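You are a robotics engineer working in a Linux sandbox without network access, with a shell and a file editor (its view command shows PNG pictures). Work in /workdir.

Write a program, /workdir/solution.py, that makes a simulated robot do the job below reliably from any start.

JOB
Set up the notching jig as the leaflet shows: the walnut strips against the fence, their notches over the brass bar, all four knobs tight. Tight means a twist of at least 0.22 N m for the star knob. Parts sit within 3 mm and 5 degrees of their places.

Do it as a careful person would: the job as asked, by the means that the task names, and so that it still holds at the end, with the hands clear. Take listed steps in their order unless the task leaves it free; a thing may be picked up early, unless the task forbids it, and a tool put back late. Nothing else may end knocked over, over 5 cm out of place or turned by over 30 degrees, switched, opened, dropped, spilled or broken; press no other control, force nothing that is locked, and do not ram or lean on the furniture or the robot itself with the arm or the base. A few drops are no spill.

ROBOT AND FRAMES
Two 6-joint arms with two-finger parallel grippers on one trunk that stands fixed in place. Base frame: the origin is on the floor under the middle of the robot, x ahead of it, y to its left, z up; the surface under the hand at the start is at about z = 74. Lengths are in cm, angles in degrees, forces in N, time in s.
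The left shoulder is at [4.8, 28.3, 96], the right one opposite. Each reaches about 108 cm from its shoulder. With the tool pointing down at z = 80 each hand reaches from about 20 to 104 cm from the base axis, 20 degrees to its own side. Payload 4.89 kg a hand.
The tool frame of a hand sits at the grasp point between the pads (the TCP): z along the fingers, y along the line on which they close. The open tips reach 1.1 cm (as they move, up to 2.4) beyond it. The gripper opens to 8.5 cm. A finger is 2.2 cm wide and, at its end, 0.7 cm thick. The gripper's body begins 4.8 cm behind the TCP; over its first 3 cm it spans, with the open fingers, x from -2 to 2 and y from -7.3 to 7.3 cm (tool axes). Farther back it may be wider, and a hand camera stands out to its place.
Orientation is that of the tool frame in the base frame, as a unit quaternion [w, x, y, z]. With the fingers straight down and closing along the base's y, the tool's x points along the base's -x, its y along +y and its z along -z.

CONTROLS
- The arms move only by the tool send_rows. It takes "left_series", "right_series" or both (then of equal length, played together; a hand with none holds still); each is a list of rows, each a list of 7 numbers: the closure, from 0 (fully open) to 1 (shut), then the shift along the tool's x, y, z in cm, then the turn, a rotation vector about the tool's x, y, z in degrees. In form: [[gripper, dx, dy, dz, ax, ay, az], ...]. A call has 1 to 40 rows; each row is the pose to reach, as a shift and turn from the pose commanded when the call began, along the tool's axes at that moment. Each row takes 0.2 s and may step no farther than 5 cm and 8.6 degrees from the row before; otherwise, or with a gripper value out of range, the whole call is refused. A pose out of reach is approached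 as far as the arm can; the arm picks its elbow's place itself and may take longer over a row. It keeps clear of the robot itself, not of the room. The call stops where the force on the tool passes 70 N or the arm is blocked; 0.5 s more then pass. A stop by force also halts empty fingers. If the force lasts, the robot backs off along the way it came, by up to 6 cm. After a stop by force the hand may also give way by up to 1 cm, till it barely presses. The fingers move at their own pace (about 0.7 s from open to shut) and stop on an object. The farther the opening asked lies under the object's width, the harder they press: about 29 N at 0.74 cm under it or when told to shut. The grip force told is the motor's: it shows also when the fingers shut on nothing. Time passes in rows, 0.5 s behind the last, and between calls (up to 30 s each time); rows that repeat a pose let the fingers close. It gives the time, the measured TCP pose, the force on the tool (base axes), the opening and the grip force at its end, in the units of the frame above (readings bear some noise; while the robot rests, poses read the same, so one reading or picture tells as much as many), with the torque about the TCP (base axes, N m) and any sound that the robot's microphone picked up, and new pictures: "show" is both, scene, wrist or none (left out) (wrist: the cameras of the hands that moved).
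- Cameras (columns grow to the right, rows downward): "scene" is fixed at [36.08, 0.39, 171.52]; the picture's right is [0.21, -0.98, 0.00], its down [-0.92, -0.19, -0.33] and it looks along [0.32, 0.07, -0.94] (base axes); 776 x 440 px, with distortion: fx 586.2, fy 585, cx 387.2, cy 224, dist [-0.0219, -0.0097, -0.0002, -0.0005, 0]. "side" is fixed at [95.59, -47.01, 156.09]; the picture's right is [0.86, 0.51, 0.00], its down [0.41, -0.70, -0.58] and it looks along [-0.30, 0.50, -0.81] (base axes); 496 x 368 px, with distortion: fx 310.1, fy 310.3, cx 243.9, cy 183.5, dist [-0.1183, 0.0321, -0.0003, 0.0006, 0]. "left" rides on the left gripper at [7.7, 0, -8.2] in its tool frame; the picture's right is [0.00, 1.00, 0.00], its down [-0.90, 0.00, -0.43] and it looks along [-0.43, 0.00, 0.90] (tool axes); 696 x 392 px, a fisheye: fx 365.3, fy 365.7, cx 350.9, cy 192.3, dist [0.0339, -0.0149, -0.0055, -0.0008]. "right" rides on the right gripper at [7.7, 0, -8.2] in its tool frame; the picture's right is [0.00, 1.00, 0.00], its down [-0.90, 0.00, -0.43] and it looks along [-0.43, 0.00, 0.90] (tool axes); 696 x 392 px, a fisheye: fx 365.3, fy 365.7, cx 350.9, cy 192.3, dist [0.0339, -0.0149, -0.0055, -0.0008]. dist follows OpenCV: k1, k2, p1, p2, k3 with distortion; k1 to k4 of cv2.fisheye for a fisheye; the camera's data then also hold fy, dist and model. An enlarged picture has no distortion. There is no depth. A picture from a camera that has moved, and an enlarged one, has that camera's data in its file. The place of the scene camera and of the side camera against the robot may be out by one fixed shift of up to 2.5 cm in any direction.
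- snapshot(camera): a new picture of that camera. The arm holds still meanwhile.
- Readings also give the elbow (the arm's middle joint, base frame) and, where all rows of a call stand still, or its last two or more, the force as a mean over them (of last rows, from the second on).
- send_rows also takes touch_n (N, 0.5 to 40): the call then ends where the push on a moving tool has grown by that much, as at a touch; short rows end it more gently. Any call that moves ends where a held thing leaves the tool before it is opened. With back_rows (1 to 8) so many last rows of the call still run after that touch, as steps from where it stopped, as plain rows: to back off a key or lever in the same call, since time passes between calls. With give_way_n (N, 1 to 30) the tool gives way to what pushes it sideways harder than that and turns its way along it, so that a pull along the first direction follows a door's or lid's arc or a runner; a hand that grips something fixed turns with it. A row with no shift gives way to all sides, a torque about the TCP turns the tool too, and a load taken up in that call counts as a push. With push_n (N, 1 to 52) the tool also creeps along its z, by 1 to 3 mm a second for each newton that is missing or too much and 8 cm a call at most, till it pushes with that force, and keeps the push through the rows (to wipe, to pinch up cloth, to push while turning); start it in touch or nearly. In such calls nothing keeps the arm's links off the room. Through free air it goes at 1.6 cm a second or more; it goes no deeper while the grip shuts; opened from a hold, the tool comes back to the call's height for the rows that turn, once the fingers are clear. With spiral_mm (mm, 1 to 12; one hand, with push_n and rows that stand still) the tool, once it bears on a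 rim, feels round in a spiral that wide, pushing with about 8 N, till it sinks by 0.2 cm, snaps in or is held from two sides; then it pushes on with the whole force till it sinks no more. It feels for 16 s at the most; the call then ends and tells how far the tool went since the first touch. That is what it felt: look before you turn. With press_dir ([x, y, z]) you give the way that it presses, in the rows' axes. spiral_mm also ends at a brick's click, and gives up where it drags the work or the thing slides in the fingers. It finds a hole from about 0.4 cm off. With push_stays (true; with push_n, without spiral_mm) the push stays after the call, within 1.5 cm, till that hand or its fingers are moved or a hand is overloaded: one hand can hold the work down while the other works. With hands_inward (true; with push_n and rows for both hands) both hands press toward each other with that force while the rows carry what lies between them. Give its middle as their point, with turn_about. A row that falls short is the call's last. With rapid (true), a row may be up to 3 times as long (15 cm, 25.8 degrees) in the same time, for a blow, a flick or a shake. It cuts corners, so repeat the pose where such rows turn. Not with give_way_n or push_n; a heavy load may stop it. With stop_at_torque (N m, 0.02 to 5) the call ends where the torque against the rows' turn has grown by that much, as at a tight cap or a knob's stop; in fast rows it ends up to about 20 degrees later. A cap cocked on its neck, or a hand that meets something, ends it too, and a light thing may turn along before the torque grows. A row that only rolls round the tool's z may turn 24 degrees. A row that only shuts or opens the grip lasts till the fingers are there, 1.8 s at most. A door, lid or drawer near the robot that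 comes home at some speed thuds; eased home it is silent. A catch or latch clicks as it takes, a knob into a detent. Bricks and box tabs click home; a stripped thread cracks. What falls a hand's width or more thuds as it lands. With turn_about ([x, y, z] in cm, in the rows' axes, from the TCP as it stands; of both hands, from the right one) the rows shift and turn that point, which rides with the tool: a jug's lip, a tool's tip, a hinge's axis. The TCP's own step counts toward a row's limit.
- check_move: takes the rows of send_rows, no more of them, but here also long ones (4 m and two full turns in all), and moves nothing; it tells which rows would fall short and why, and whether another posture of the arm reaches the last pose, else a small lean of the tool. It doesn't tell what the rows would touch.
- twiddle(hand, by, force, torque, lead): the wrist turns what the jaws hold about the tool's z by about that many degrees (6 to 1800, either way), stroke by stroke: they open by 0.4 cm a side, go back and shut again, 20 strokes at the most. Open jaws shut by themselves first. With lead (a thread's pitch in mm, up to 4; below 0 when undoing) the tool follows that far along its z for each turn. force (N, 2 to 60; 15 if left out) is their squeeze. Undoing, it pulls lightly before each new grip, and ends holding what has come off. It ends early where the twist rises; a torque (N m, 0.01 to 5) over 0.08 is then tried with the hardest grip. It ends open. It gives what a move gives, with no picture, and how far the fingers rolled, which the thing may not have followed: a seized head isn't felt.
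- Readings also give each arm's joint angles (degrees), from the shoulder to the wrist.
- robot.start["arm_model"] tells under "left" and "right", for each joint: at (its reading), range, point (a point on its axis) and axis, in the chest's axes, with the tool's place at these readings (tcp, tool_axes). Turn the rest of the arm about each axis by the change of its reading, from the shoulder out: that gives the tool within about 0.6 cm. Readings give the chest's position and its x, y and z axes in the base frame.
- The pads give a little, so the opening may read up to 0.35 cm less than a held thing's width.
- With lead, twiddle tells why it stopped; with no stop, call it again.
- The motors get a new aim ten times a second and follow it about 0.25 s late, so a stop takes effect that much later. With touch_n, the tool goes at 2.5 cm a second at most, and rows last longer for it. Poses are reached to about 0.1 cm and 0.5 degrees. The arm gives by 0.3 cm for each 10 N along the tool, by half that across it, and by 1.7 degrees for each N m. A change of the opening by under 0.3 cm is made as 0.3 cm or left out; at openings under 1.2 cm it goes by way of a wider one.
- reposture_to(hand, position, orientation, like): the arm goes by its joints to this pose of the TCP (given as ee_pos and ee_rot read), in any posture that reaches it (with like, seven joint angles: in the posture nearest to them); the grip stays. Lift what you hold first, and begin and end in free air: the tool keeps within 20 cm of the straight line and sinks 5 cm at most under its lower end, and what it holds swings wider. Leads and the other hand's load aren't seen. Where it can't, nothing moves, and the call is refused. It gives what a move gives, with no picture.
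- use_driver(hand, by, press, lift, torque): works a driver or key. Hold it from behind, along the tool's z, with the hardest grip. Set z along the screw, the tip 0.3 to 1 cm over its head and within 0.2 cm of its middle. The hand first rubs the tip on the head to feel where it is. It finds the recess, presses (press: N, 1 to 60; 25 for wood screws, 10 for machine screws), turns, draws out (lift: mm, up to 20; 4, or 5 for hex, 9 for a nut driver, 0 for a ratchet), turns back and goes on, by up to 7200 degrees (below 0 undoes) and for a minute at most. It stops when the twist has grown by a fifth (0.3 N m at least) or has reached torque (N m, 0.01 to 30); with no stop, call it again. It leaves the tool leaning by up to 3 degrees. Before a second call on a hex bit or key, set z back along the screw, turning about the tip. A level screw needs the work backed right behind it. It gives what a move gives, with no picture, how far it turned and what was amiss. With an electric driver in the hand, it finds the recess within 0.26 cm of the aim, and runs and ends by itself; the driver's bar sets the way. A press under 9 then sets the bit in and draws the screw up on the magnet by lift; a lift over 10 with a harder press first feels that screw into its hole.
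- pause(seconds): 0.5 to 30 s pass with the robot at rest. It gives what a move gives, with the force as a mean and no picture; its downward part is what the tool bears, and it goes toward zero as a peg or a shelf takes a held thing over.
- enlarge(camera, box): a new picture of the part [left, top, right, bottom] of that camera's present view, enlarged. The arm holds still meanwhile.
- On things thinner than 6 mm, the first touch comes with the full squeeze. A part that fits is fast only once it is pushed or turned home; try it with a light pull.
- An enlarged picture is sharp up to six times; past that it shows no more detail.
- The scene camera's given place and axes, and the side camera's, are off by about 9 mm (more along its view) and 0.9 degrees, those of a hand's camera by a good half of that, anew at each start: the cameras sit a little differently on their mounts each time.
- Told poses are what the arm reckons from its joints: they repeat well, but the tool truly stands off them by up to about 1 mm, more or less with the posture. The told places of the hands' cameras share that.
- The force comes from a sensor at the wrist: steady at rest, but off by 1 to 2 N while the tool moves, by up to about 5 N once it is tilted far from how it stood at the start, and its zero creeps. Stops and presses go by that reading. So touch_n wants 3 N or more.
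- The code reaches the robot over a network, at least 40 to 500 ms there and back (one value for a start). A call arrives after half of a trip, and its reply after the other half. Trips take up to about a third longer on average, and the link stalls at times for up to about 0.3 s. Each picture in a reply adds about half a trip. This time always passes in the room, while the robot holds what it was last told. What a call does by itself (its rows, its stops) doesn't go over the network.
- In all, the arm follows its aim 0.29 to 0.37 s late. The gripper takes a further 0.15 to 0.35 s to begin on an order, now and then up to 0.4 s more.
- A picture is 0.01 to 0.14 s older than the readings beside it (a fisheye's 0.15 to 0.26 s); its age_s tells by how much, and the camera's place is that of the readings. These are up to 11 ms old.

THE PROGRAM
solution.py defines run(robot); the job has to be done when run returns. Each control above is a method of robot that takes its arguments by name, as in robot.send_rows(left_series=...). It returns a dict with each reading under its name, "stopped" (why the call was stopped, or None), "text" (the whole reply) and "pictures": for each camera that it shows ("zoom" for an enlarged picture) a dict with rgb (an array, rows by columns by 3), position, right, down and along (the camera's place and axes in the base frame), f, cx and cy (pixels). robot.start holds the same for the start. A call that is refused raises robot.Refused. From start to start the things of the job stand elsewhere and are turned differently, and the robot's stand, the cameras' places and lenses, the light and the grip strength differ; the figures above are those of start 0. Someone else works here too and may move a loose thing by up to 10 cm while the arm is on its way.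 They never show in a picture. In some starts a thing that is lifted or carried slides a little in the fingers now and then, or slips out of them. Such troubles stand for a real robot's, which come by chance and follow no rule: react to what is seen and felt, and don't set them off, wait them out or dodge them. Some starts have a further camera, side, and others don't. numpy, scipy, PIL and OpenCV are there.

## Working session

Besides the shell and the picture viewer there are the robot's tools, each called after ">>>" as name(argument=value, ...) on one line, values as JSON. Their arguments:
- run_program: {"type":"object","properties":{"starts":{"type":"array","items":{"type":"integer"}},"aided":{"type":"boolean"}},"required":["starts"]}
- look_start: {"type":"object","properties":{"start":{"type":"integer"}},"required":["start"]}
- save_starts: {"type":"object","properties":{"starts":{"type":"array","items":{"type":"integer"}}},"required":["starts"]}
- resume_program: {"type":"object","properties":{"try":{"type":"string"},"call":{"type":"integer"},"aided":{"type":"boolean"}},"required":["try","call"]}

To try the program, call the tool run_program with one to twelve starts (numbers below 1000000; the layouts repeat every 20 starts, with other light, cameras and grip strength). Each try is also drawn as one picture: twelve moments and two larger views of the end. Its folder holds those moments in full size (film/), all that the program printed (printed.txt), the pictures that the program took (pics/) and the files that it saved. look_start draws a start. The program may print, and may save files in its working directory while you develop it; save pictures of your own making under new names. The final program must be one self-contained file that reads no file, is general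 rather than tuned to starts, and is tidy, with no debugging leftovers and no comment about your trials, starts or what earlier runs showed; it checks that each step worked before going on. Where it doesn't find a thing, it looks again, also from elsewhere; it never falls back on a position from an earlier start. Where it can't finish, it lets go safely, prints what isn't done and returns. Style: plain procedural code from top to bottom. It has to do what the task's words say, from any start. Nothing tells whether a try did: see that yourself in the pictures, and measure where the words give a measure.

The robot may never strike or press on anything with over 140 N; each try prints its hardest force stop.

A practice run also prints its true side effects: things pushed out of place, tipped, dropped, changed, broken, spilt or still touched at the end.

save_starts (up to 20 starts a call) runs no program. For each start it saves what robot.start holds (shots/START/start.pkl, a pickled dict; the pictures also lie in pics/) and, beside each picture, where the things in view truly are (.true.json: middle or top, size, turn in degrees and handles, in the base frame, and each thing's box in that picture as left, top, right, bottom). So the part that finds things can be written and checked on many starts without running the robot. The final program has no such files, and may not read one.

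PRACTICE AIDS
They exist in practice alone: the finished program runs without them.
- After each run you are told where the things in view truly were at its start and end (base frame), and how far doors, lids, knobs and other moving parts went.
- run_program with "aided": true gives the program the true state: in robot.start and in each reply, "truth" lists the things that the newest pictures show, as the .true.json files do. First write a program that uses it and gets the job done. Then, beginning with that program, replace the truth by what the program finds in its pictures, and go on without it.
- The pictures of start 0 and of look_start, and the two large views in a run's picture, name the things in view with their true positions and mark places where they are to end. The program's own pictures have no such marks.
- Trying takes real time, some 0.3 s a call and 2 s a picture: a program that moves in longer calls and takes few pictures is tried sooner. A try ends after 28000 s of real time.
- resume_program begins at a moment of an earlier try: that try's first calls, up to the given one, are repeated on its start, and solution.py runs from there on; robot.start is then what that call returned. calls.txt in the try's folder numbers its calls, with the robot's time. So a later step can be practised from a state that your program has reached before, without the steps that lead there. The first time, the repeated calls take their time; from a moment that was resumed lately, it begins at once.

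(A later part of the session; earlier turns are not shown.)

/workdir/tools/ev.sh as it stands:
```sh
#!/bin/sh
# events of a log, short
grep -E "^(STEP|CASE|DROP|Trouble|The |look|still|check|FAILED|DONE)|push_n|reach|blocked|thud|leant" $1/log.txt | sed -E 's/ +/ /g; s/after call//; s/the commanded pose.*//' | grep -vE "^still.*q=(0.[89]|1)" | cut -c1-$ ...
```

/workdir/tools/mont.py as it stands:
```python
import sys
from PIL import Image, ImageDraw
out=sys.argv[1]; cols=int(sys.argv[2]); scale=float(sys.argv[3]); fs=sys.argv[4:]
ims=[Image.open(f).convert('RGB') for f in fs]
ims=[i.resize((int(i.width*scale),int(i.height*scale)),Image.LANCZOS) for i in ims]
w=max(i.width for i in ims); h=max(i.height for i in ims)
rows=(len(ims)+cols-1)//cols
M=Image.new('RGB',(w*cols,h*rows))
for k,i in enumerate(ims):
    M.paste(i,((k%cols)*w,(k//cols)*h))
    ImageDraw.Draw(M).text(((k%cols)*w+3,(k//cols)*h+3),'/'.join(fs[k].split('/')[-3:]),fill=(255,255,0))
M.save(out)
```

>>> run_program(starts=[160,161,162,163], aided=true)

```text
start 160: the program ran to its end; ended at 2019 s after 780 calls; force stops 0; side effects: notch strip0 is still touched; picture: runs/034_start160/film.png
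truly, at the start (base frame, cm): notching board middle [69.5, 2.9, 77.3], turned -90.0 degrees; pine fence middle [54.9, 3.2, 75.6], turned -93.0 degrees; brass index bar middle [48.7, 25.8, 74.8], turned 139.0 degrees; walnut strip middle [69.5, 34.2, 75.7], turned 0.0 degrees; walnut strip middle [69.5, 30.6, 75.7], turned 0.0 degrees; walnut strip middle [69.5, 27.0, 75.7], turned 0.0 degrees; walnut strip middle [69.5, 23.4, 75.7], turned 0.0 degrees; hold-down arm middle [61.8, -24.4, 75.6], turned -147.0 degrees; hold-down arm middle [47.9, -10.2, 74.8], turned 14.0 degrees; star knob middle [83.5, -22.6, 75.2], turned -47.0 degrees; star knob middle [71.6, -22.5, 75.2], turned -89.0 degrees; star knob middle [77.0, -16.4, 75.2], turned 82.0 degrees; star knob middle [85.7, -30.7, 75.2], turned 58.0 degrees; corner peg middle [61.7, -53.0, 76.2], turned -90.0 degrees; corner peg middle [66.2, -53.0, 76.2], turned -90.0 degrees
truly, at the end (base frame, cm): notching board middle [69.5, 2.8, 77.3], turned -90.0 degrees; pine fence middle [75.1, 2.8, 77.6], turned -90.0 degrees; brass index bar middle [69.9, 2.8, 76.0], turned -90.0 degrees; walnut strip middle [70.0, 2.7, 77.0], turned -90.0 degrees; walnut strip middle [71.9, 2.8, 77.0], turned -90.0 degrees; walnut strip middle [70.8, 2.8, 77.0], turned 90.0 degrees; walnut strip middle [72.6, 2.7, 77.0], turned -90.0 degrees; hold-down arm middle [61.8, -24.4, 75.6], turned -147.0 degrees; hold-down arm middle [67.9, 10.0, 77.7], turned -90.0 degrees; star knob middle [83.5, -22.6, 75.2], turned -47.0 degrees; star knob middle [75.1, -8.4, 80.4], turned -84.0 degrees; star knob middle [75.0, 14.0, 80.4], turned 54.0 degrees; star knob middle [85.7, -30.7, 75.2], turned 58.0 degrees; leaflet middle [96.0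, 3.6, 87.3], turned -88.0 degrees
FAILED at 9 eight attempts came to nothing

start 161: the program ran to its end; ended at 2235 s after 931 calls; force stops 0; side effects: none; picture: runs/034_start161/film.png
truly, at the start (base frame, cm): notching board middle [65.5, 7.8, 77.3], turned -90.0 degrees; pine fence middle [50.5, 8.8, 75.6], turned -93.0 degrees; brass index bar middle [43.5, 23.1, 74.8], turned 155.0 degrees; walnut strip middle [64.5, 39.2, 75.7], turned 0.0 degrees; walnut strip middle [64.5, 35.6, 75.7], turned 0.0 degrees; walnut strip middle [64.5, 32.0, 75.7], turned 0.0 degrees; walnut strip middle [64.5, 28.4, 75.7], turned 0.0 degrees; hold-down arm middle [48.7, -11.5, 74.8], turned -76.0 degrees; hold-down arm middle [50.6, -20.9, 74.8], turned -95.0 degrees; star knob middle [64.0, -14.6, 75.2], turned -99.0 degrees; star knob middle [71.6, -25.5, 75.2], turned -60.0 degrees; star knob middle [76.0, -13.7, 75.2], turned -15.0 degrees; star knob middle [89.7, -17.1, 75.2], turned 173.0 degrees; corner peg middle [70.2, -48.0, 76.2], turned -90.0 degrees; corner peg middle [65.7, -48.0, 76.2], turned -90.0 degrees; corner peg middle [61.2, -48.0, 76.2], turned -90.0 degrees
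truly, at the end (base frame, cm): notching board middle [63.0, 5.7, 77.3], turned -83.0 degrees; pine fence middle [68.5, 6.4, 77.6], turned -83.0 degrees; brass index bar middle [63.3, 5.7, 76.0], turned -83.0 degrees; walnut strip middle [61.8, 5.5, 77.0], turned -83.0 degrees; walnut strip middle [64.7, 5.9, 77.0], turned -83.0 degrees; walnut strip middle [65.4, 6.0, 77.0], turned 97.0 degrees; walnut strip middle [66.1, 6.1, 77.0], turned -83.0 degrees; hold-down arm middle [60.7, 12.7, 77.6], turned -84.0 degrees; hold-down arm middle [50.6, -20.9, 74.8], turned -95.0 degrees; star knob middle [69.8, -4.7, 80.4], turned -72.0 degrees; star knob middle [71.6, -25.5, 75.2], turned -60.0 degrees; star knob middle [76.0, -13.7, 75.2], turned -15.0 degrees; star knob middle [67.2, 17.5, 80.4], turned -176.0 degrees; leaflet middle [88.5, 19.4, 87.3], turned -88.0 degrees
ABORT at 9

start 162: the program ran to its end; ended at 1698 s after 763 calls; force stops 0; side effects: notch strip0 is still touched; picture: runs/034_start162/film.png
truly, at the start (base frame, cm): notching board middle [65.5, -12.2, 77.3], turned -90.0 degrees; pine fence middle [50.6, -15.4, 75.6], turned -81.0 degrees; brass index bar middle [41.3, 7.6, 74.8], turned -130.0 degrees; walnut strip middle [64.5, 19.2, 75.7], turned 0.0 degrees; walnut strip middle [64.5, 15.6, 75.7], turned 0.0 degrees; walnut strip middle [64.5, 12.0, 75.7], turned 0.0 degrees; walnut strip middle [64.5, 8.4, 75.7], turned 0.0 degrees; hold-down arm middle [57.6, -41.0, 75.6], turned -38.0 degrees; hold-down arm middle [48.8, -37.2, 74.8], turned -28.0 degrees; star knob middle [68.5, -37.9, 75.2], turned -96.0 degrees; star knob middle [66.6, -44.8, 75.2], turned 99.0 degrees; star knob middle [72.3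, -32.2, 75.2], turned 83.0 degrees; star knob middle [82.8, -40.1, 75.2], turned 144.0 degrees; corner peg middle [56.7, -68.0, 76.2], turned -90.0 degrees; corner peg middle [61.2, -68.0, 76.2], turned -90.0 degrees; corner peg middle [65.7, -68.0, 76.2], turned -90.0 degrees
truly, at the end (base frame, cm): notching board middle [65.3, -12.2, 77.3], turned -90.0 degrees; pine fence middle [71.0, -12.2, 77.6], turned -90.0 degrees; brass index bar middle [65.7, -12.3, 76.0], turned 90.0 degrees; walnut strip middle [65.0, -11.8, 79.0], turned -89.0 degrees; walnut strip middle [63.3, 13.5, 76.2], turned -3.0 degrees; walnut strip middle [64.7, 0.0, 77.9], turned -59.0 degrees; walnut strip middle [68.5, -12.3, 77.0], turned -90.0 degrees; hold-down arm middle [57.6, -41.0, 75.6], turned -38.0 degrees; hold-down arm middle [48.8, -37.2, 74.8], turned -28.0 degrees; star knob middle [70.9, -23.4, 80.4], turned -36.0 degrees; star knob middle [66.6, -44.8, 75.2], turned 99.0 degrees; star knob middle [70.9, -1.0, 80.4], turned 45.0 degrees; star knob middle [82.8, -40.1, 75.2], turned 144.0 degrees; leaflet middle [87.8, -11.0, 87.3], turned -91.0 degrees; corner peg middle [56.7, -68.0, 76.2], turned -90.0 degrees; corner peg middle [61.2, -68.0, 76.2], turned -90.0 degrees
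FAILED at 5 eight attempts came to nothing

start 163: the program ran to its end; ended at 614 s after 239 calls; force stops 0; side effects: none; picture: runs/034_start163/film.png
truly, at the start (base frame, cm): notching board middle [75.5, -12.2, 77.3], turned -90.0 degrees; pine fence middle [58.3, -11.9, 75.6], turned -73.0 degrees; brass index bar middle [57.5, 13.3, 75.5], turned 0.0 degrees; walnut strip middle [78.7, 21.8, 75.0], turned 0.0 degrees; walnut strip middle [74.5, 15.6, 75.7], turned 0.0 degrees; walnut strip middle [74.5, 12.0, 75.7], turned 0.0 degrees; walnut strip middle [74.5, 8.4, 75.7], turned 0.0 degrees; hold-down arm middle [62.7, -34.8, 74.8], turned -123.0 degrees; hold-down arm middle [53.5, -39.5, 74.8], turned 1.0 degrees; star knob middle [74.9, -34.9, 75.2], turned -78.0 degrees; star knob middle [75.2, -44.7, 75.2], turned -93.0 degrees; star knob middle [81.7, -33.4, 75.2], turned -101.0 degrees; star knob middle [86.7, -42.6, 75.2], turned 10.0 degrees; leaflet middle [96.8, -17.1, 87.3], turned -95.0 degrees; corner peg middle [66.7, -68.0, 76.2], turned -90.0 degrees
truly, at the end (base frame, cm): 
FAILED at 1 eight attempts came to nothing
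```

```bash
cd /workdir; sh tools/ev.sh runs/034_start163 170 | head -70
```

```text
 #19 39.2 send l p[72.33 -6.81 99.94] y-0.1 l13.3 F[-0.8 -1. 1.3] T[0.13, -0.13, -0.03] g8.52/0.1 left hand out of reach, approached as far as the arm can: row 15 (row 15
 #27 52.3 send l p[ 75.83 -14.79 86.94] y97.6 l4.0 F[-0.6 -0.4 0.1] T[0.03, -0.09, 0.0] g8.52/0.1 left hand out of reach, approached as far as the arm can: row 9 (row 9: 
 #29 54.3 send l p[ 75.05 -16.56 87.01] y78.8 l3.9 F[-0.4 0.4 -0.6] T[-0.05, -0.04, -0.01] g8.52/0.1 left hand out of reach, approached as far as the arm can: row 3 (row 
 #34 65.0 send l p[ 75.13 -11.83 90.68] y-59.7 l6.7 F[-0.7 0.1 -0.3] T[-0.02, -0.08, -0.01] g8.52/0.0 left hand out of reach, approached as far as the arm can: row 8 (row
STEP 0 the fence  46 clock 93.6
look #52 fence [ 58.2 -11.87 77.14] y107.36 t[-0.2 -0.04] q=0.91 [ 1. -0.2] ERR[-0.1 0.03 -0.06] 0
 #67 148.0 send r {'push_n': 8} p[ 81.09 -12.21 81.66] y89.8 l0.6 F[-2. -0.5 7.3] T[-0.05, 0.16, 0.0] g4.2/28.7 
 #68 154.7 send r {'push_n': 8, 'spiral_mm': 2} p[ 81.06 -12.33 78.84] y89.8 l0.9 F[0.5 0.5 0. ] T[0.01, 0.12, 0.03] g4.2/28.2 the right tool went since the first touch: 
check #77 fence [ 81.07 -12.26 79.11] y89.80 t[-0.12 0.12] q=0.94 d=[-0.03 -0.06 -0.04] y-0.04 t[-0.12 0.11] 1.0 ERR[-0.03 0.04 -0.09] -0
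STEP 1 a knob on the fence  77 clock 173.1
look #83 knob [ 81.67 -33.37 76.34] y-10.69 t[-0.69 0.38] q=0.85 [ 0.98 -0.69] ERR[-0.03 0.03 -0.06] 0
still #85 knob [ 81.67 -33.37 76.34] y-10.69 t[-0.69 0.38] q=0.69 ERR[-0.03 0.03 -0.06] 0
DROPPING knob 0.8
Trouble: dropped on purpose.
look #105 knob [82.73 -1.96 83.12] y1.50 t[ 0.22 -1.13] q=0.06 [0.31 0.22] 
look #112 knob [86.6 -1.2 76.22] y28.01 t[ 0.46 -0. ] q=0.40 [0.98 0.46] 
still #114 knob [86.6 -1.2 76.22] y28.01 t[ 0.46 -0. ] q=0.33 
Trouble: the fingers missed the knob.
look #129 knob [83.75 -2.19 82.67] y-20.88 t[ 0.54 -0.05] q=0.10 [0.42 0.54] 
 #134 330.4 send l {'touch_n': 8} p[86.66 -1.77 84.77] y-59.7 l0.2 F[-0.2 -0.6 -0.6] T[0.07, -0.04, -0.01] g4.73/0.2 left hand out of reach, approached as far as the arm 
look #135 knob [86.56 -1.12 73.99] y-153.86 t[ -0. -179.77] q=0.75 [ 0.94 -179.26] 
still #137 knob [86.56 -1.12 73.99] y-153.86 t[ -0. -179.77] q=0.00 
Trouble: the knob is no longer where it was seen.
look #149 knob [83.7 -2.08 82.93] y-19.31 t[0.78 0.2 ] q=0.08 [0.38 0.78] 
 #154 384.1 send l {'touch_n': 8} p[86.62 -1.85 84.76] y-62.7 l0.3 F[-0.4 -0.4 -0.6] T[0.03, -0.08, -0.01] g4.73/0.1 left hand out of reach, approached as far as the arm 
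look #155 knob [86.54 -1.15 73.98] y-153.83 t[ -0. -179.74] q=0.80 [ 0.94 -179.23] 
still #157 knob [86.54 -1.15 73.98] y-153.83 t[ -0. -179.74] q=0.00 
Trouble: the knob is no longer where it was seen.
look #169 knob [82.84 -2.02 82.93] y0.48 t[0.15 0.24] q=0.09 [0.38 0.15] 
 #174 438.7 send l {'touch_n': 8} p[86.62 -1.95 84.74] y-67.8 l0.5 F[-0.2 0. -0.7] T[0.0, -0.05, -0.03] g4.73/0.0 left hand out of reach, approached as far as the arm can
look #175 knob [86.56 -1.12 73.97] y-153.91 t[ -0. -179.67] q=0.77 [ 0.93 -179.12] 
still #177 knob [86.56 -1.12 73.97] y-153.91 t[ -0. -179.67] q=0.00 
Trouble: the knob is no longer where it was seen.
look #189 knob [82.83 -2.02 82.88] y1.81 t[0.93 0.12] q=0.07 [0.34 0.93] 
 #194 493.0 send l {'touch_n': 8} p[86.44 -2.11 84.73] y-79.0 l0.2 F[0. 0.1 0.2] T[0.0, -0.01, -0.01] g4.73/0.0 left hand out of reach, approached as far as the arm can: 
look #195 knob [86.55 -1.11 74.03] y-154.16 t[ -0. -179.79] q=0.78 [ 0.94 -179.31] 
still #197 knob [86.55 -1.11 74.03] y-154.16 t[ -0. -179.79] q=0.00 
Trouble: the knob is no longer where it was seen.
look #209 knob [82.93 -1.71 83.51] y18.70 t[ 0.54 -0.7 ] q=0.06 [0.28 0.54] 
 #214 546.5 send l {'touch_n': 8} p[86.25 -2.32 84.75] y-90.6 l0.2 F[0.5 0.5 0.4] T[-0.08, 0.06, 0.0] g4.73/0.0 left hand out of reach, approached as far as the arm can: 
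look #215 knob [86.55 -1.15 73.91] y-153.79 t[ -0.01 -179.6 ] q=0.82 [ 0.94 -178.9 ] 
still #217 knob [86.55 -1.15 73.91] y-153.79 t[ -0.01 -179.6 ] q=0.00 
Trouble: the knob is no longer where it was seen.
look #229 knob [83.68 -2.25 82.8 ] y-23.42 t[ 0.1 -0.29] q=0.07 [0.38 0.1 ] 
 #234 600.5 send l {'touch_n': 8} p[86.52 -1.92 84.71] y-67.2 l0.3 F[ 0.3 -0.1 -0.2] T[0.01, 0.03, -0.01] g4.73/0.0 left hand out of reach, approached as far as the arm c
look #235 knob [86.55 -1.11 73.93] y-153.67 t[ -0. -179.66] q=0.79 [ 0.93 -179.1 ] 
still #237 knob [86.55 -1.11 73.93] y-153.67 t[ -0. -179.66] q=0.00 
Trouble: the knob is no longer where it was seen.
FAILED at 1 eight attempts came to nothing
```

```bash
cd /workdir && sh tools/ev.sh runs/034_start160 150 | grep -v push_n | tail -62
```

```text
check #349 strip [72.72 2.86 77.94] y89.93 t[-0.53 0.11] q=0.96 d=[ 0.06 -0.02 -0.01] y-0.14 t[-0.53 0.12] 1.0 ERR[ 0.12 0.06 -0.06] -0
STEP 5 strip 2  349 clock 939.7
look #355 strip [69.58 27.05 76.64] y179.99 t[-0.33 -0. ] q=0.89 [ 0.92 -0.33] ERR[ 0.08 0.05 -0.06] -0
DROPPING strip 0.35
Trouble: dropped on purpose.
look #377 strip [71.87 2.23 78.25] y89.88 t[-2.76 0.43] q=0.30 [ 0.38 -2.76] ERR[-0.73 -0.57 0.25] -0
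look #384 strip [69.58 30.63 76.62] y0.00 t[0.28 0.03] q=0.90 [0.95 0.28] ERR[ 0.08 0.03 -0.08] 0
Trouble: the left hand was stopped: stopped in row 19 (left hand): the held thing left the tool; 
look #404 strip [69.28 2.79 77.89] y89.94 t[-0.63 0.07] q=0.93 [ 1. -0.63] ERR[ 0.08 -0.01 -0.11] -0
check #415 strip [72.03 2.82 77.9 ] y89.97 t[-0.69 -0.06] q=0.82 d=[ 0. -0.05 -0.05] y-0.08 t[-0.69 -0.06] 1.0 ERR[ 0.13 0.02 -0.1 ] -0
STEP 6 strip 3  415 clock 1096.5
look #423 strip [71.13 10.56 81.19] y90.16 t[ 1.3 -0.17] q=0.12 [0.24 1.3 ] ERR[-0.77 7.76 3.19] 0
look #432 strip [68.39 26.69 76.49] y-0.03 t[-0.58 0.07] q=0.19 [ 0.36 -0.58] ERR[-5.11 2.19 -0.01] 25
look #438 strip [73.05 23.64 75.65] y33.79 t[-50.78 -92.49] q=0.76 [ 0.98 -90.43] ERR[-0.45 -0.86 -0.85] 59
look #461 strip [63.95 2.78 77.9 ] y89.96 t[-0.8 0.06] q=0.98 [ 1. -0.8] ERR[ 0.15 -0.02 -0.1 ] -0
check #485 strip [71.31 2.79 77.89] y89.98 t[-1.11 0.06] q=0.91 d=[-0.04 -0.05 -0.07] y-0.08 t[-1.11 0.06] 1.0 ERR[ 0.11 -0.01 -0.11] -0
STEP 7 strip 4  485 clock 1281.9
look #494 strip [69.59 34.24 76.65] y0.00 t[1.29 0.04] q=0.88 [0.95 1.29] ERR[ 0.09 0.04 -0.05] 0
check #518 strip [70.64 2.81 77.89] y89.90 t[-0.82 0.1 ] q=0.90 d=[ 0. -0.06 -0.07] y-0.16 t[-0.82 0.1 ] 1.0 ERR[ 0.14 0.01 -0.11] -0
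STEP 8 a hold-down arm  518 clock 1360.3
look #525 arm [ 48.04 -10.29 76.34] y103.48 t[-0.17 14.72] q=0.88 [ 1. -0.18] ERR[ 0.12 0.01 -0.14] -1
DROPPING arm 0.41
 #533 1400.9 send r p[56.41 -1.37 86.62] y59.3 l8.8 F[ 0.6 -0.5 0.1] T[0.06, 0.08, -0.01] g2.87/0.1 heard: thud
Trouble: dropped on purpose.
look #547 arm [67.55 10.02 80.18] y19.16 t[ 0.05 -0.06] q=0.31 [1. 0.05] ERR[10.4 13.6 4.48] 118
look #554 arm [55.9 -2.48 75.14] y-7.79 t[-64.54 -75.54] q=0.79 [ 1. -90.19] ERR[-1.25 1.1 -0.56] 91
look #578 arm [63.98 2.35 78.35] y-89.70 t[ 0.15 14.65] q=0.85 [1. 0.16] ERR[ 0.08 0.05 -0.13] 0
check #600 arm [67.5 9.98 79.14] y0.45 t[0.03 0.18] q=0.89 d=[-0.02 -0.02 -0.02] y0.38 t[0.03 0.18] 1.0 ERR[ 0.1 0.08 -0.06] 0
STEP 9 a hold-down arm  600 clock 1568.3
look #606 arm [70.06 5.36 75.74] y125.60 t[ 86.52 -27.87] q=0.74 [ 1. 89.72] ERR[ 2.66 -4.54 -3.46] 126
still #608 arm [70.06 5.36 75.74] y125.60 t[ 86.52 -27.87] q=0.00 ERR[ 2.66 -4.54 -3.46] 126
Trouble: the arm is no longer where it was seen.
look #620 arm [67.55 -4.42 80.16] y-18.95 t[0.09 1.14] q=0.20 [1. 0.09] ERR[ 0.15 -14.32 0.96] -19
look #626 arm [69.02 4.27 75.14] y152.26 t[53.45 89.62] q=0.82 [ 1. 90.28] ERR[ 1.62 -5.63 -4.06] 152
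still #628 arm [69.02 4.27 75.14] y152.26 t[53.45 89.62] q=0.00 ERR[ 1.62 -5.63 -4.06] 152
Trouble: the arm is no longer where it was seen.
look #640 arm [67.57 -4.39 80.18] y1.01 t[0.2 0.92] q=0.23 [1. 0.2] ERR[ 0.17 -14.29 0.98] 1
look #646 arm [70.74 5.02 75.14] y173.78 t[69.87 68.16] q=0.71 [ 1. 89.99] ERR[ 3.34 -4.88 -4.06] 174
still #648 arm [70.74 5.02 75.14] y173.78 t[69.87 68.16] q=0.00 ERR[ 3.34 -4.88 -4.06] 174
Trouble: the arm is no longer where it was seen.
look #660 arm [67.55 -4.38 80.23] y0.06 t[0.05 0.35] q=0.22 [1. 0.05] ERR[ 0.15 -14.28 1.03] 0
look #666 arm [70.89 6.09 75.74] y175.90 t[71.92 64.47] q=0.65 [ 1. 89.93] ERR[ 3.49 -3.81 -3.46] 176
still #668 arm [70.89 6.09 75.74] y175.90 t[71.92 64.47] q=0.00 ERR[ 3.49 -3.81 -3.46] 176
Trouble: the arm is no longer where it was seen.
look #680 arm [67.56 -4.38 80.17] y-19.35 t[0.29 1.07] q=0.21 [1. 0.29] ERR[ 0.16 -14.28 0.97] -19
look #686 arm [70.23 4.64 75.04] y-95.03 t[-89.55 -3.97] q=0.66 [ 1. -89.62] ERR[ 2.83 -5.26 -4.16] -95
still #688 arm [70.23 4.64 75.04] y-95.03 t[-89.55 -3.97] q=0.33 ERR[ 2.83 -5.26 -4.16] -95
Trouble: there is no room for the fingers round the arm.
look #708 arm [67.52 -4.41 80.14] y-19.24 t[-0.56 0.07] q=0.23 [ 1. -0.56] ERR[ 0.09 -14.31 0.83] -19
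look #714 arm [69.83 5.49 75.22] y-179.55 t[-69.08 69.35] q=0.90 [ 1. -90.] ERR[ 2.4 -4.41 -4.08] -180
Trouble: there is no room for the fingers round the arm.
look #736 arm [67.58 -4.37 80.24] y-30.93 t[-1.06 20.89] q=0.23 [ 1. -1.14] ERR[ 0.15 -14.37 1.03] -31
look #742 arm [70.92 5.29 75.12] y150.74 t[ 79.9 -47. ] q=0.76 [ 1. 89.4] ERR[ 3.49 -4.71 -4.08] 151
still #744 arm [70.92 5.29 75.12] y150.74 t[ 79.9 -47. ] q=0.00 ERR[ 3.49 -4.71 -4.08] 151
Trouble: the arm is no longer where it was seen.
look #756 arm [67.57 -4.37 80.14] y-19.50 t[-0.19 0.66] q=0.22 [ 1. -0.19] ERR[ 0.14 -14.37 0.93] -20
look #762 arm [68.61 4.67 78.31] y-91.15 t[ 0.43 -5.19] q=0.49 [1. 0.44] ERR[ 1.19 -5.33 -0.9 ] -91
look #768 arm [65.35 3.69 74.93] y8.40 t[-71.48 -64.99] q=0.44 [ 1. -89.9] ERR[-2.08 -6.31 -4.27] 8
look #774 arm [69.53 5.98 77.68] y33.54 t[ 49.03 -94.44] q=0.68 [ 1. 90.99] ERR[ 2.1 -4.02 -1.53] 34
still #776 arm [69.53 5.98 77.68] y33.54 t[ 49.03 -94.44] q=0.26 ERR[ 2.1 -4.02 -1.53] 34
Trouble: the fingers missed the arm.
FAILED at 9 eight attempts came to nothing
```

```bash
cd /workdir && ls runs/034_start163/*.jpg | sed 's/.*\///' | tr '\n' ' '; python3 tools/mont.py /tmp/m.png 3 0.8 runs/034_start163/d112_look_knob.jpg runs/034_start163/d114_still_knob.jpg runs/034_start163/d135_look_knob.jpg runs/034_start163/d137_still_knob.jpg $(ls runs/034_start163/t1[23]*_scene.jpg | head -1) $(ls runs/034_start163/t1[34]*_left.jpg | head -1); grep -E "^  #(11[2-9]|13[5-9]) " runs/034_start163/log.txt | cut -c1-200
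```

```text
d003_calibrated_board.jpg d020_calibrated_board.jpg d052_look_fence.jpg d054_still_fence.jpg d060_hover_board.jpg d063_held_fence.jpg d073_board_board.jpg d077_check_fence.jpg d083_look_knob.jpg d085_still_knob.jpg d101_board_board.jpg d105_look_knob.jpg d112_look_knob.jpg d114_still_knob.jpg d125_board_board.jpg d129_look_knob.jpg d135_look_knob.jpg d137_still_knob.jpg d145_board_board.jpg d149_look_knob.jpg d155_look_knob.jpg d157_still_knob.jpg d165_board_board.jpg d169_look_knob.jpg d175_look_knob.jpg d177_still_knob.jpg d185_board_board.jpg d189_look_knob.jpg d195_look_knob.jpg d197_still_knob.jpg d205_board_board.jpg d209_look_knob.jpg d215_look_knob.jpg d217_still_knob.jpg d225_board_board.jpg d229_look_knob.jpg d235_look_knob.jpg d237_still_knob.jpg t093_right.jpg t094_scene.jpg t117_right.jpg t118_scene.jpg t137_left.jpg t138_scene.jpg t157_left.jpg t158_scene.jpg t177_left.jpg t178_scene.jpg t197_left.jpg t198_scene.jpg t217_left.jpg t218_scene.jpg t237_left.jpg t238_scene.jpg   #113 280.5 send r {'touch_n': 8} p[86.68 -1.21 81.55] y-32.0 l0.5 F[0.5 0.1 0.3] T[-0.01, 0.06, 0.03] g4.73/0.1 
  #115 284.7 send r {'touch_n': 4} p[86.6  -1.15 77.42] y-32.0 l0.5 F[0.  0.4 0.5] T[-0.03, 0.01, 0.03] g4.73/0.1 stopped in row 12 (right hand): TOUCH'
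  #116 285.8 send r  p[86.68 -1.21 77.51] y-32.0 l0.5 F[ 0.2  0.7 -0.1] T[-0.04, 0.08, 0.03] g4.73/0.1 
  #117 287.5 send r  p[86.71 -1.18 77.75] y-32.2 l0.3 F[2.  0.8 3.5] T[-0.02, 0.02, 0.02] g2.07/28.9 
  #136 341.6 send l {'touch_n': 8} p[84.84 -1.03 80.84] y-3.7 l14.9 F[ 0.5  0.7 -0.8] T[-0.08, 0.02, -0.05] g5.12/0.1 
```

View /tmp/m.png

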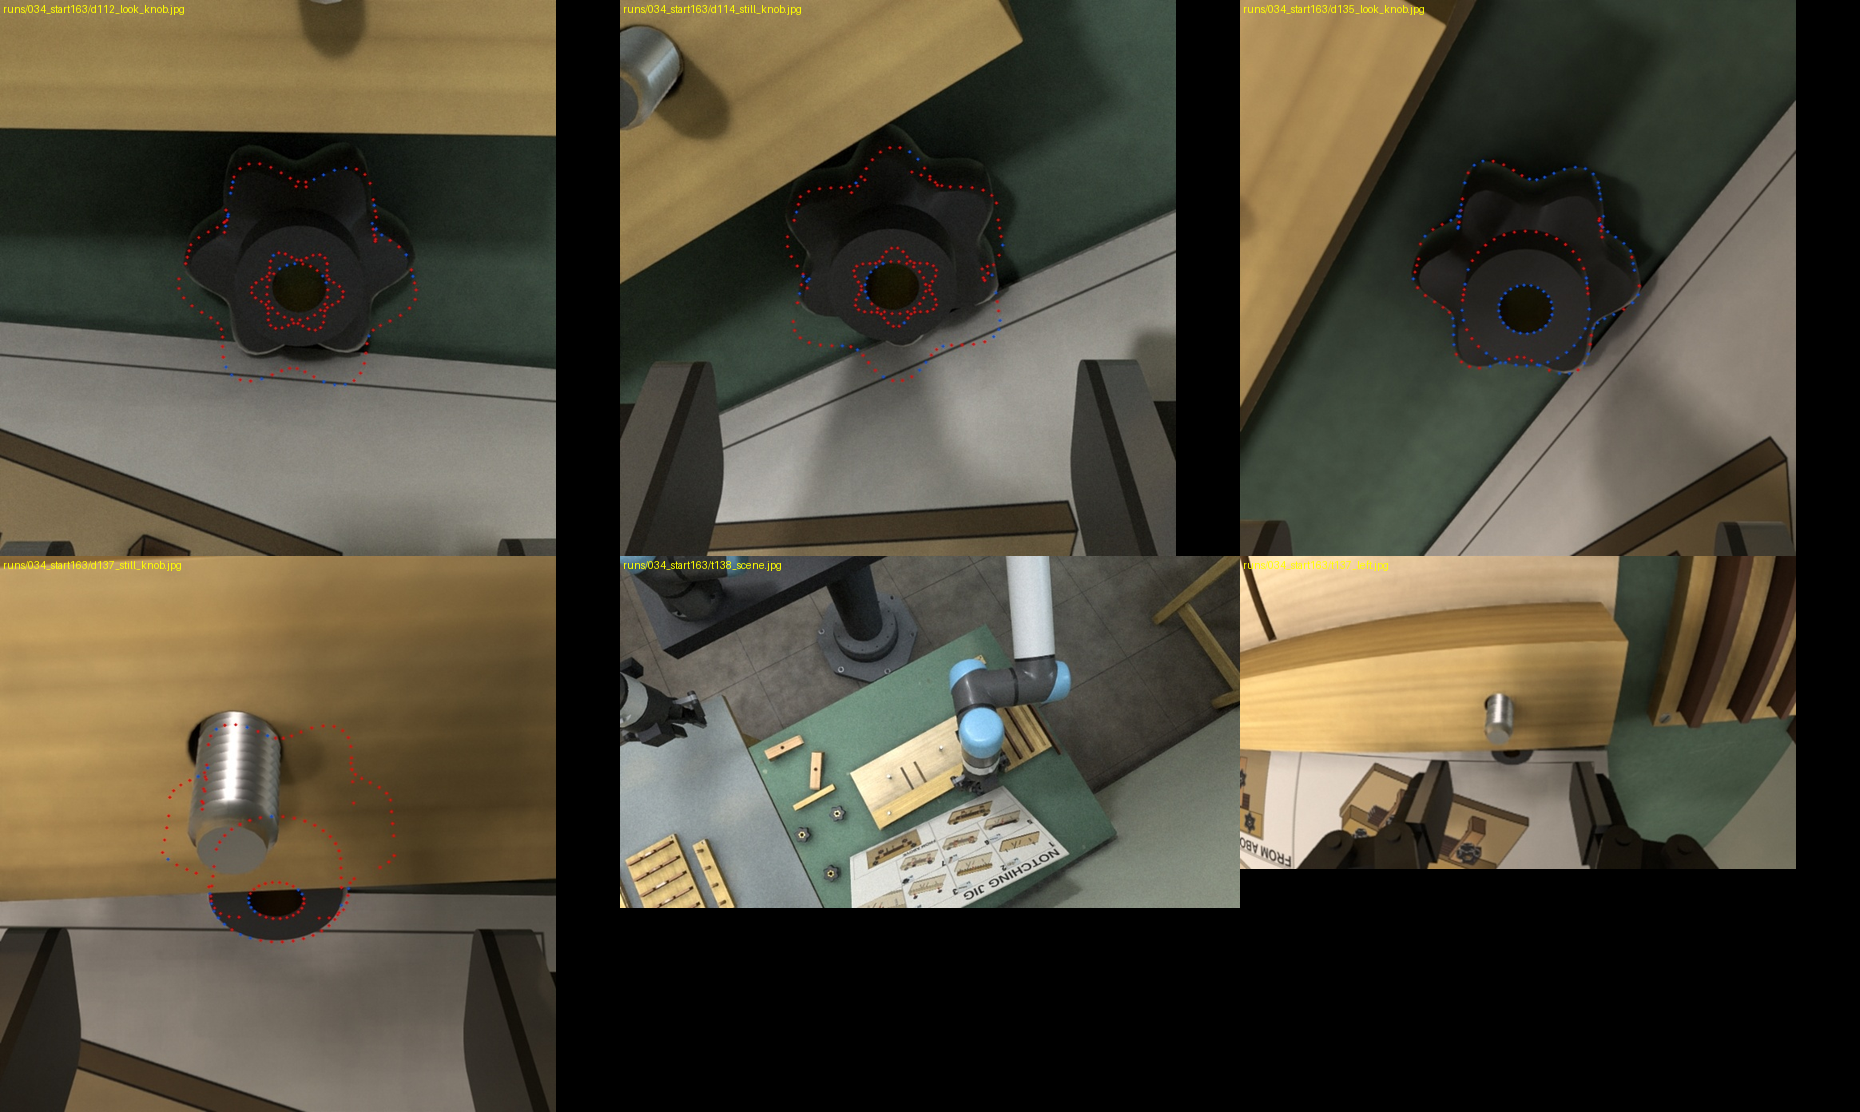

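```bash
cd /workdir && sh tools/ev.sh runs/034_start161 140 | grep -v push_n | grep -v "^still" | tail -n +5 | head -100
```

```text
look #82 knob [ 89.69 -17.15 76.36] y22.73 t[0.13 0.52] q=0.90 [1. 0.13] ERR[-0.01 -0.05 -0.04] -0
DROPPING knob 0.6
Trouble: dropped on purpose.
look #104 knob [70.11 19.33 82.9 ] y3.16 t[-0.34 26.61] q=0.03 [ 0.16 -0.39] ERR[-6.99 13.13 6.2 ] -8
 #106 232.4 send r p[76.68 4.77 97.17] y0.1 l9.8 F[-0.5 -0.2 0.2] T[0.05, -0.1, -0.05] g8.52/0.1 right hand out of reach, approached as far 
look #111 knob [77.06 7.2 76.18] y-179.87 t[54.22 0.07] q=0.73 [ 0.84 54.22] ERR[-0.04 1. -0.52] -11
Trouble: there is no room for the fingers round the knob.
look #134 knob [71.27 19.17 82.43] y16.19 t[ 0.58 -0.15] q=0.02 [0.12 0.58] ERR[-5.83 14.57 6.03] 16
look #141 knob [77.11 4.66 76.37] y-0.29 t[-0.36 0.24] q=0.90 [ 1. -0.36] ERR[ 0.01 0.06 -0.03] -0
check #188 knob [71.05 18.92 81.56] y26.99 t[0.18 0.03] q=0.92 d=[0.03 0. 0.02] y0.13 t[0.18 0.03] 0.94 ERR[-0.05 0.02 -0.04] -0
STEP 2 a knob on the fence  188 clock 480.0
look #196 knob [ 64.02 -14.59 76.35] y-8.28 t[-0.13 -0.15] q=0.85 [ 1. -0.13] ERR[ 0.02 0.01 -0.05] 1
DROPPING knob 0.0
Trouble: dropped on purpose.
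look #218 knob [70.66 -4.46 81.55] y-17.82 t[ 0.26 -0.86] q=0.04 [0.13 0.26] ERR[-5.34 9.24 5.15] 27
look #224 knob [ 63.37 -14.64 76.35] y49.55 t[0.3 0.3] q=0.88 [1. 0.3] ERR[-0.03 -0.04 -0.05] 1
check #271 knob [70.95 -3.57 81.56] y11.00 t[0.05 0.34] q=0.95 d=[0.02 0. 0.01] y0.29 t[0.05 0.34] 0.95 ERR[ 0.05 0.03 -0.04] -0
STEP 3 the brass bar  271 clock 721.3
look #278 bar [43.47 23.12 75.67] y64.24 t[-0.74 1.28] q=0.84 [ 0.98 -0.74] ERR[-0.03 0.02 0.02] -1
DROPPING bar 0.48
Trouble: dropped on purpose.
look #300 bar [65.07 7.68 77.98] y-0.24 t[0.26 0.09] q=0.26 [0.4 0.26] ERR[12.27 -9.82 2.83] -33
look #307 bar [66.42 7.34 76.96] y179.65 t[0.11 0.04] q=0.26 [0.6 0.11] ERR[ 13.62 -10.16 1.81] -33
look #313 bar [53.34 16.81 74.12] y-153.74 t[ 8.77 -124.24] q=0.92 [ 0.99 91.19] ERR[ 0.54 -0.69 -1.03] -7
look #337 bar [59.76 7.69 77.63] y89.69 t[ 1.01 -0.09] q=0.93 [0.98 1.01] ERR[-0.04 -0.01 -0.02] -0
check #357 bar [65.82 7.64 76.87] y-0.69 t[0.18 0.13] q=0.85 d=[ 0.04 -0.01 0.12] y-0.40 t[0.18 0.13] 1.0 ERR[0.02 0.04 0.02] 0
STEP 4 strip 1  357 clock 919.0
look #364 strip [64.49 28.38 76.6 ] y-0.04 t[-0.23 0.1 ] q=0.83 [ 0.99 -0.23] ERR[-0.01 -0.02 -0.1 ] -0
check #389 strip [68.52 7.58 77.92] y89.66 t[-0.5 0.15] q=0.98 d=[-0.03 0.03 -0.03] y-0.05 t[-0.5 0.15] 1.0 ERR[ 0.02 -0.02 -0.08] -0
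STEP 5 strip 2  389 clock 989.0
look #395 strip [64.49 31.95 76.61] y-0.07 t[0.44 0.06] q=0.90 [0.93 0.44] ERR[-0.01 -0.05 -0.09] -0
DROPPING strip 0.7
Trouble: dropped on purpose.
look #417 strip [67.74 7.73 78.05] y89.76 t[-3.39 -0.23] q=0.41 [ 0.6 -3.39] ERR[-0.76 0.13 0.05] -0
look #424 strip [64.34 15.38 76.69] y11.76 t[ 65.41 -73.18] q=0.87 [ 0.99 90.18] ERR[-0.96 -0.22 -1.11] -87
Trouble: there is no room for the fingers round the strip.
look #451 strip [66.98 7.12 77.92] y92.33 t[-3.76 -0.68] q=0.47 [ 0.61 -3.76] ERR[-0.72 -0.08 -0.08] 0
look #457 strip [63.21 14.34 76.76] y9.59 t[ 67.3 -70.05] q=0.89 [ 0.99 89.94] ERR[-0.99 -0.16 -1.04] 89
Trouble: there is no room for the fingers round the strip.
look #484 strip [66.23 7.26 77.91] y95.10 t[-1.61 -0.89] q=0.39 [ 0.6 -1.61] ERR[-0.77 0.96 -0.09] 0
look #490 strip [62.3 13.4 76.82] y-13.20 t[ 76.41 -50.96] q=0.95 [ 0.99 88.35] ERR[-1. -0.2 -0.98] 64
Trouble: there is no room for the fingers round the strip.
look #517 strip [65.93 5.95 77.93] y95.77 t[-1. 0.21] q=0.37 [ 0.55 -1. ] ERR[-0.67 -0.15 -0.07] -0
look #523 strip [61.44 11.94 76.9 ] y-22.55 t[ 78.98 -42.82] q=0.92 [ 0.99 87.48] ERR[-0.96 -0.26 -1. ] 53
look #547 strip [57.94 5.35 77.94] y96.04 t[0.07 0.14] q=0.98 [1. 0.07] ERR[ 0.04 0.05 -0.06] 0
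check #571 strip [65.87 6.01 77.92] y96.09 t[-0.71 -0. ] q=0.96 d=[-0.03 0.03 -0.03] y0.01 t[-0.7 0. ] 1.0 ERR[-0.03 0.01 -0.08] 0
STEP 6 strip 3  571 clock 1389.9
look #580 strip [64.5 35.58 76.66] y-0.10 t[0.66 0.2 ] q=0.86 [0.99 0.66] ERR[ 0. -0.02 -0.04] -0
check #604 strip [65.18 5.93 77.87] y96.03 t[-1.07 0.07] q=0.97 d=[-0.02 0.03 -0.07] y-0.05 t[-1.07 0.08] 1.0 ERR[-0.02 -0.07 -0.13] 0
STEP 7 strip 4  604 clock 1461.5
look #616 strip [64.5 39.17 76.65] y179.91 t[-0.68 -0.18] q=0.86 [ 0.96 -0.68] ERR[ 0. -0.03 -0.05] -0
check #641 strip [64.5 5.83 77.89] y95.98 t[-0.76 0.1 ] q=0.90 d=[-0.05 0.04 -0.05] y-0.08 t[-0.76 0.1 ] 1.0 ERR[ 0. 0.03 -0.11] -0
STEP 8 a hold-down arm  641 clock 1544.5
look #648 arm [ 48.59 -11.53 76.29] y14.46 t[-0.29 14.44] q=0.97 [ 1. -0.3] ERR[-0.02 -0.01 -0.19] 0
DROPPING arm 0.98
Trouble: dropped on purpose.
look #670 arm [60.74 12.73 80.13] y25.22 t[ 0.3 -3.92] q=0.35 [1. 0.3] ERR[0.01 4.04 2.75] -105
look #676 arm [61.14 8.36 78.23] y-53.26 t[ 2.72 -14.58] q=0.65 [1. 2.83] ERR[ 0.41 -0.34 0.85] 177
check #719 arm [60.79 12.81 79.19] y5.16 t[-0.24 -1.18] q=0.56 d=[0.04 0.05 0.07] y-0.91 t[-0.24 -1.17] 1.0 ERR[0.35 0.08 1.33] 179
The arm is not in its place yet.
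look #726 arm [60.79 12.75 77.75] y-173.75 t[ 0. -174.38] q=0.90 [ 1. 180.] ERR[ 0.35 0.02 -0.11] 0
look #749 arm [63.65 4.74 75.21] y1.58 t[ 71.16 -66.22] q=0.71 [ 1. 90.] ERR[ 6.58 1.03 -2.49] 86
Trouble: there is no room for the fingers round the arm.
look #771 arm [60.74 12.73 80.12] y4.81 t[0.04 0.63] q=0.29 [1. 0.04] ERR[5.08 9.12 2.42] 89
look #778 arm [57.2 4.9 77.13] y-153.59 t[ 58.19 -84.21] q=0.90 [ 1. 90.16] ERR[ 1.53 1.29 -0.57] -70
look #802 arm [57.85 5.73 78.37] y95.94 t[-0.22 14.77] q=0.87 [ 1. -0.22] ERR[ 0.04 0.02 -0.11] -0
check #822 arm [60.72 12.76 79.11] y6.28 t[0.04 0.23] q=0.91 d=[-0.01 0.03 -0.02] y0.19 t[0.04 0.23] 1.0 ERR[ 0.02 0.01 -0.09] 0
STEP 9 a hold-down arm  822 clock 1983.2
look #828 arm [63.29 8.53 75.11] y0.59 t[-66.76 -72.94] q=0.93 [ 1. -90.02] ERR[ 2.59 -4.21 -4.09] -5
Trouble: there is no room for the fingers round the arm.
look #850 arm [62.81 -2.06 78.62] y-16.95 t[ 0.57 -1.11] q=0.42 [1. 0.57] ERR[ 2.08 -14.81 -0.68] -23
look #856 arm [61.56 7.16 77.16] y96.17 t[0.08 0.16] q=0.59 [1. 0.08] ERR[ 0.83 -5.59 -2.15] 90
Trouble: the fingers missed the arm.
look #875 arm [62.2 -1.69 79.91] y6.81 t[-0.25 -0.21] q=0.40 [ 1. -0.25] ERR[ 1.99 -14.34 0.71] 1
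look #881 arm [61.85 7.19 82.19] y94.89 t[-2.89 11.79] q=0.60 [ 1. -2.97] ERR[ 1.64 -5.45 2.99] 89
Trouble: the fingers missed the arm.
look #899 arm [61.59 -1.33 81.74] y-13.68 t[ 0.73 -0.47] q=0.42 [1. 0.73] ERR[ 1.39 -13.98 2.54] -20
look #905 arm [61.77 -0.51 75.77] y-17.22 t[ 78.11 -50.16] q=0.68 [ 1. 89.16] ERR[ 1.56 -13.16 -3.43] -23
Trouble: the fingers missed the arm.
look #921 arm [62.15 -2.11 78.76] y28.98 t[ 0.36 -0.32] q=0.38 [1. 0.36] ERR[ 1.94 -14.76 -0.44] 23
look #927 arm [61.24 11.49 75.1 ] y-86.36 t[-70.32 67.49] q=0.81 [ 1. -89.99] ERR[ 1.03 -1.16 -4.1 ] -92
Trouble: the arm is no longer where it was seen.
```

```bash
cd /workdir && sh tools/ev.sh runs/034_start162 140 | grep -v push_n | sed -n '/STEP 5/,$p' | head -70; ls runs/034_start162/t*_scene.jpg | tr '\n' ' '
```

```text
STEP 5 strip 2  474 clock 1179.2
look #480 strip [64.48 12.02 76.78] y0.10 t[0.13 0.2 ] q=0.86 [1. 0.13] ERR[-0.02 0.02 0.08] 0
DROPPING strip 0.42
Trouble: dropped on purpose.
look #502 strip [ 67.7 -12.29 78.27] y89.76 t[-28.03 -0.96] q=0.57 [ 0.76 -28.04] ERR[-0.8 0.01 0.27] -0
check #513 strip [ 67.78 -12.36 78.11] y90.04 t[ 0.31 -0.05] q=0.47 d=[-0.13 0.01 0.04] y0.07 t[ 0.31 -0.03] 0.58 ERR[-0.72 -0.06 0.11] 0
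check #525 strip [ 67.8 -12.34 78.04] y89.99 t[-0.11 0.03] q=0.43 d=[-0.08 -0.04 -0.02] y0.02 t[-0.11 0.06] 0.58 ERR[-0.7 -0.04 0.04] -0
The strip is not in its place yet.
look #532 strip [ 67.81 -11.73 78.06] y89.47 t[-2.06 1.4 ] q=0.37 [ 0.55 -2.06] ERR[-0.69 0.57 0.06] -1
look #539 strip [64.49 15.61 76.82] y-179.90 t[-0.59 -0.27] q=0.93 [ 0.95 -0.59] ERR[-0.01 0.01 0.12] 0
Trouble: the left hand was stopped: stopped in row 7 (left hand): the held thing left the tool; 
look #558 strip [ 67.74 -12.29 78.17] y89.93 t[-3.08 0.02] q=0.41 [ 0.58 -3.08] ERR[-0.76 0.01 0.17] -0
look #565 strip [64.47 19.21 76.76] y-179.90 t[-0.48 -0.2 ] q=0.88 [ 0.96 -0.48] ERR[-0.03 0.01 0.06] 0
Trouble: the strip does not go into its place.
look #606 strip [ 67.67 -12.27 78.39] y89.91 t[-1.1 0.19] q=0.40 [ 0.58 -1.1 ] ERR[-0.83 0.03 0.39] -0
look #613 strip [64.44 19.23 76.74] y-179.64 t[-0.44 -0.17] q=0.87 [ 0.99 -0.44] ERR[0.04 0.03 0.04] 0
Trouble: the left hand was stopped: stopped in row 4 (left hand): the held thing left the tool; 
look #631 strip [ 67.54 -12.29 78.71] y89.57 t[-0.91 0.31] q=0.38 [ 0.58 -0.91] ERR[-0.96 0.01 0.71] -0
look #638 strip [64.31 19.18 76.79] y-179.73 t[-0.28 -0.19] q=0.89 [ 0.98 -0.28] ERR[ 0.01 -0.02 0.09] 0
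Trouble: the strip does not go into its place.
look #679 strip [ 67.76 -12.3 78.17] y89.89 t[-0.92 0.37] q=0.39 [ 0.58 -0.92] ERR[-0.74 -0. 0.17] -0
look #686 strip [64.33 19.15 76.74] y-179.91 t[-0.05 -0.14] q=0.85 [ 0.97 -0.05] ERR[-0.07 0.05 0.04] 0
Trouble: the strip does not go into its place.
look #727 strip [ 67.81 -12.36 78.01] y89.70 t[-1.41 0.77] q=0.41 [ 0.57 -1.41] ERR[-0.69 -0.06 0.01] -0
look #734 strip [64.36 19.23 76.78] y-0.06 t[0.18 0.19] q=0.87 [0.99 0.18] ERR[-0.04 0.03 0.08] -0
Trouble: the strip does not go into its place.
FAILED at 5 eight attempts came to nothing
runs/034_start162/t094_scene.jpg runs/034_start162/t198_scene.jpg runs/034_start162/t297_scene.jpg runs/034_start162/t382_scene.jpg runs/034_start162/t491_scene.jpg runs/034_start162/t547_scene.jpg runs/034_start162/t593_scene.jpg runs/034_start162/t620_scene.jpg runs/034_start162/t666_scene.jpg runs/034_start162/t714_scene.jpg runs/034_start162/t762_scene.jpg 
```

```bash
cd /workdir && d=runs/034_start162; python3 tools/mont.py /tmp/m.png 3 0.75 $d/d498_board_board.jpg $d/d502_look_strip.jpg $d/d528_board_board.jpg $d/d532_look_strip.jpg $d/t491_scene.jpg $d/t593_scene.jpg 2>&1 | tail -1; ls $d/d49* $d/d5[0-9]* | tr '\n' ' '; grep -A14 "DROPPING strip" $d/log.txt | grep TRUE | grep waln; sed -n '/^look #565/,/^Trouble/p' $d/log.txt | grep -vE "send . +p" | cut -c1-170 | head -30
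```

```text
runs/034_start162/d498_board_board.jpg runs/034_start162/d502_look_strip.jpg runs/034_start162/d509_board_board.jpg runs/034_start162/d513_check_strip.jpg runs/034_start162/d521_board_board.jpg runs/034_start162/d525_check_strip.jpg runs/034_start162/d528_board_board.jpg runs/034_start162/d532_look_strip.jpg runs/034_start162/d539_look_strip.jpg runs/034_start162/d541_still_strip.jpg runs/034_start162/d554_board_board.jpg runs/034_start162/d558_look_strip.jpg runs/034_start162/d565_look_strip.jpg runs/034_start162/d567_still_strip.jpg runs/034_start162/d573_hover_board.jpg runs/034_start162/d574_held_strip.jpg runs/034_start162/d580_board_board.jpg runs/034_start162/d582_held_strip.jpg runs/034_start162/d587_hover_board.jpg runs/034_start162/d588_held_strip.jpg    TRUE walnut strip [64.5, 19.2, 75.7] 0.0 
   TRUE walnut strip [64.5, 15.6, 75.7] 0.0 
   TRUE walnut strip [64.4, -0.3, 78.0] -53.0 105
   TRUE walnut strip [68.5, -12.3, 77.0] -90.0 
look #565 strip [64.47 19.21 76.76] y-179.90 t[-0.48 -0.2 ] q=0.88  [ 0.96 -0.48] ERR[-0.03  0.01  0.06] 0
  #566 1367.5 send l {'touch_n': 8} p[60.54 19.18 82.16] y0.2 l0.3 F[1.1 0.8 0.9] T[-0.11, 0.19, 0.01] g1.92/0.0 
still #567 strip [64.47 19.21 76.76] y-179.90 t[-0.48 -0.2 ] q=0.93   ERR[-0.03  0.01  0.06] 0
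  #568 1370.5 send l {'touch_n': 4} p[60.51 19.2  78.06] y0.2 l0.6 F[1.4 1.  0.4] T[-0.16, 0.25, 0.01] g1.92/0.0 
  #571 1374.8 send l {'touch_n': 6} p[60.46 19.2  80.12] y0.2 l0.5 F[ 0.5  0.9 -0.1] T[-0.13, 0.12, -0.01] g0.67/28.4 
hover #573 board [ 65.27 -12.24  76.06] y0.01 t[0. 0.] q=0.85 d=[-0.03 -0.    0.  ] y0.06 t[0. 0.]  ERR[-0.03 -0.04  0.06] 0
held #574 strip [ 64.86 -12.45  80.73] y-89.83 t[ 0.31 -0.95] q=0.89 d=[ 0.23 -0.02  0.15] y0.09 t[ 0.15 -1.27]  ERR[-0.04 -0.15  0.33] 0
  #576 1381.8 send l {'touch_n': 4} p[64.88 -8.1  81.13] y-90.2 l1.2 F[0.5 0.6 1.4] T[-0.1, 0.1, 0.04] g0.67/28.5 stopped in row 4 (left hand): TOUCH'
lowered #576  [ 0.06 -0.03  1.85] y-0.08 t[ 0.07 -0.06] q=0.00   
  #578 1383.8 send l {'touch_n': 6} p[64.92 -8.01 81.94] y-90.3 l1.2 F[1.5 0.6 0. ] T[-0.09, 0.27, -0.01] g0.67/28.2 
board #580 board [ 65.3  -12.21  76.06] y0.15 t[0.01 0.  ] q=0.96 d=[0.03 0.03 0.  ] y0.14 t[0. 0.]  ERR[-0.   -0.01  0.06] 0
held #582 strip [ 64.94 -12.1   79.69] y-89.58 t[-0.21  6.95] q=0.93 d=[ 0.13 -0.03 -0.54] y0.01 t[-0.3   5.73]  ERR[ 0.04 -0.2  -0.11] 0
  #584 1394.4 send l {'touch_n': 4} p[64.92 -7.98 81.59] y-90.0 l5.4 F[0.8 0.8 0.6] T[-0.1, 0.12, -0.01] g0.7/28.9 stopped in row 3 (left hand): TOUCH'
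lowered #584  [0.05 0.01 2.11] y-0.15 t[0.02 0.37] q=0.00   
  #586 1396.3 send l {'touch_n': 6} p[64.89 -7.98 82.16] y-89.9 l5.8 F[1.2 0.2 0.5] T[-0.04, 0.19, -0.01] g0.7/28.6 
hover #587 board [ 65.3  -12.21  76.06] y0.11 t[0.01 0.  ] q=0.90 d=[ 0.  0. -0.] y-0.03 t[-0. -0.]  ERR[-0.   -0.01  0.06] 0
held #588 strip [ 64.84 -12.72  81.41] y-90.55 t[ 0.03 -4.55] q=0.90 d=[ 0.64 -0.06  0.05] y-0.62 t[-0.2   1.28]  ERR[-0.06 -0.52  0.81] -1
  #590 1399.0 send l {'touch_n': 4} p[64.93 -7.53 81.24] y-89.5 l1.3 F[0.9 0.3 0.7] T[-0.06, 0.2, 0.02] g0.7/28.5 stopped in row 4 (left hand): TOUCH'
lowered #590  [-0.02  0.01  2.06] y-0.25 t[-0.03 -0.02] q=0.00   
  #592 1401.2 send l {'touch_n': 6} p[64.92 -7.5  81.79] y-89.5 l1.3 F[0.8 0.5 0.5] T[-0.06, 0.13, -0.01] g0.7/28.3 
Trouble: the strip does not go into its place.
```

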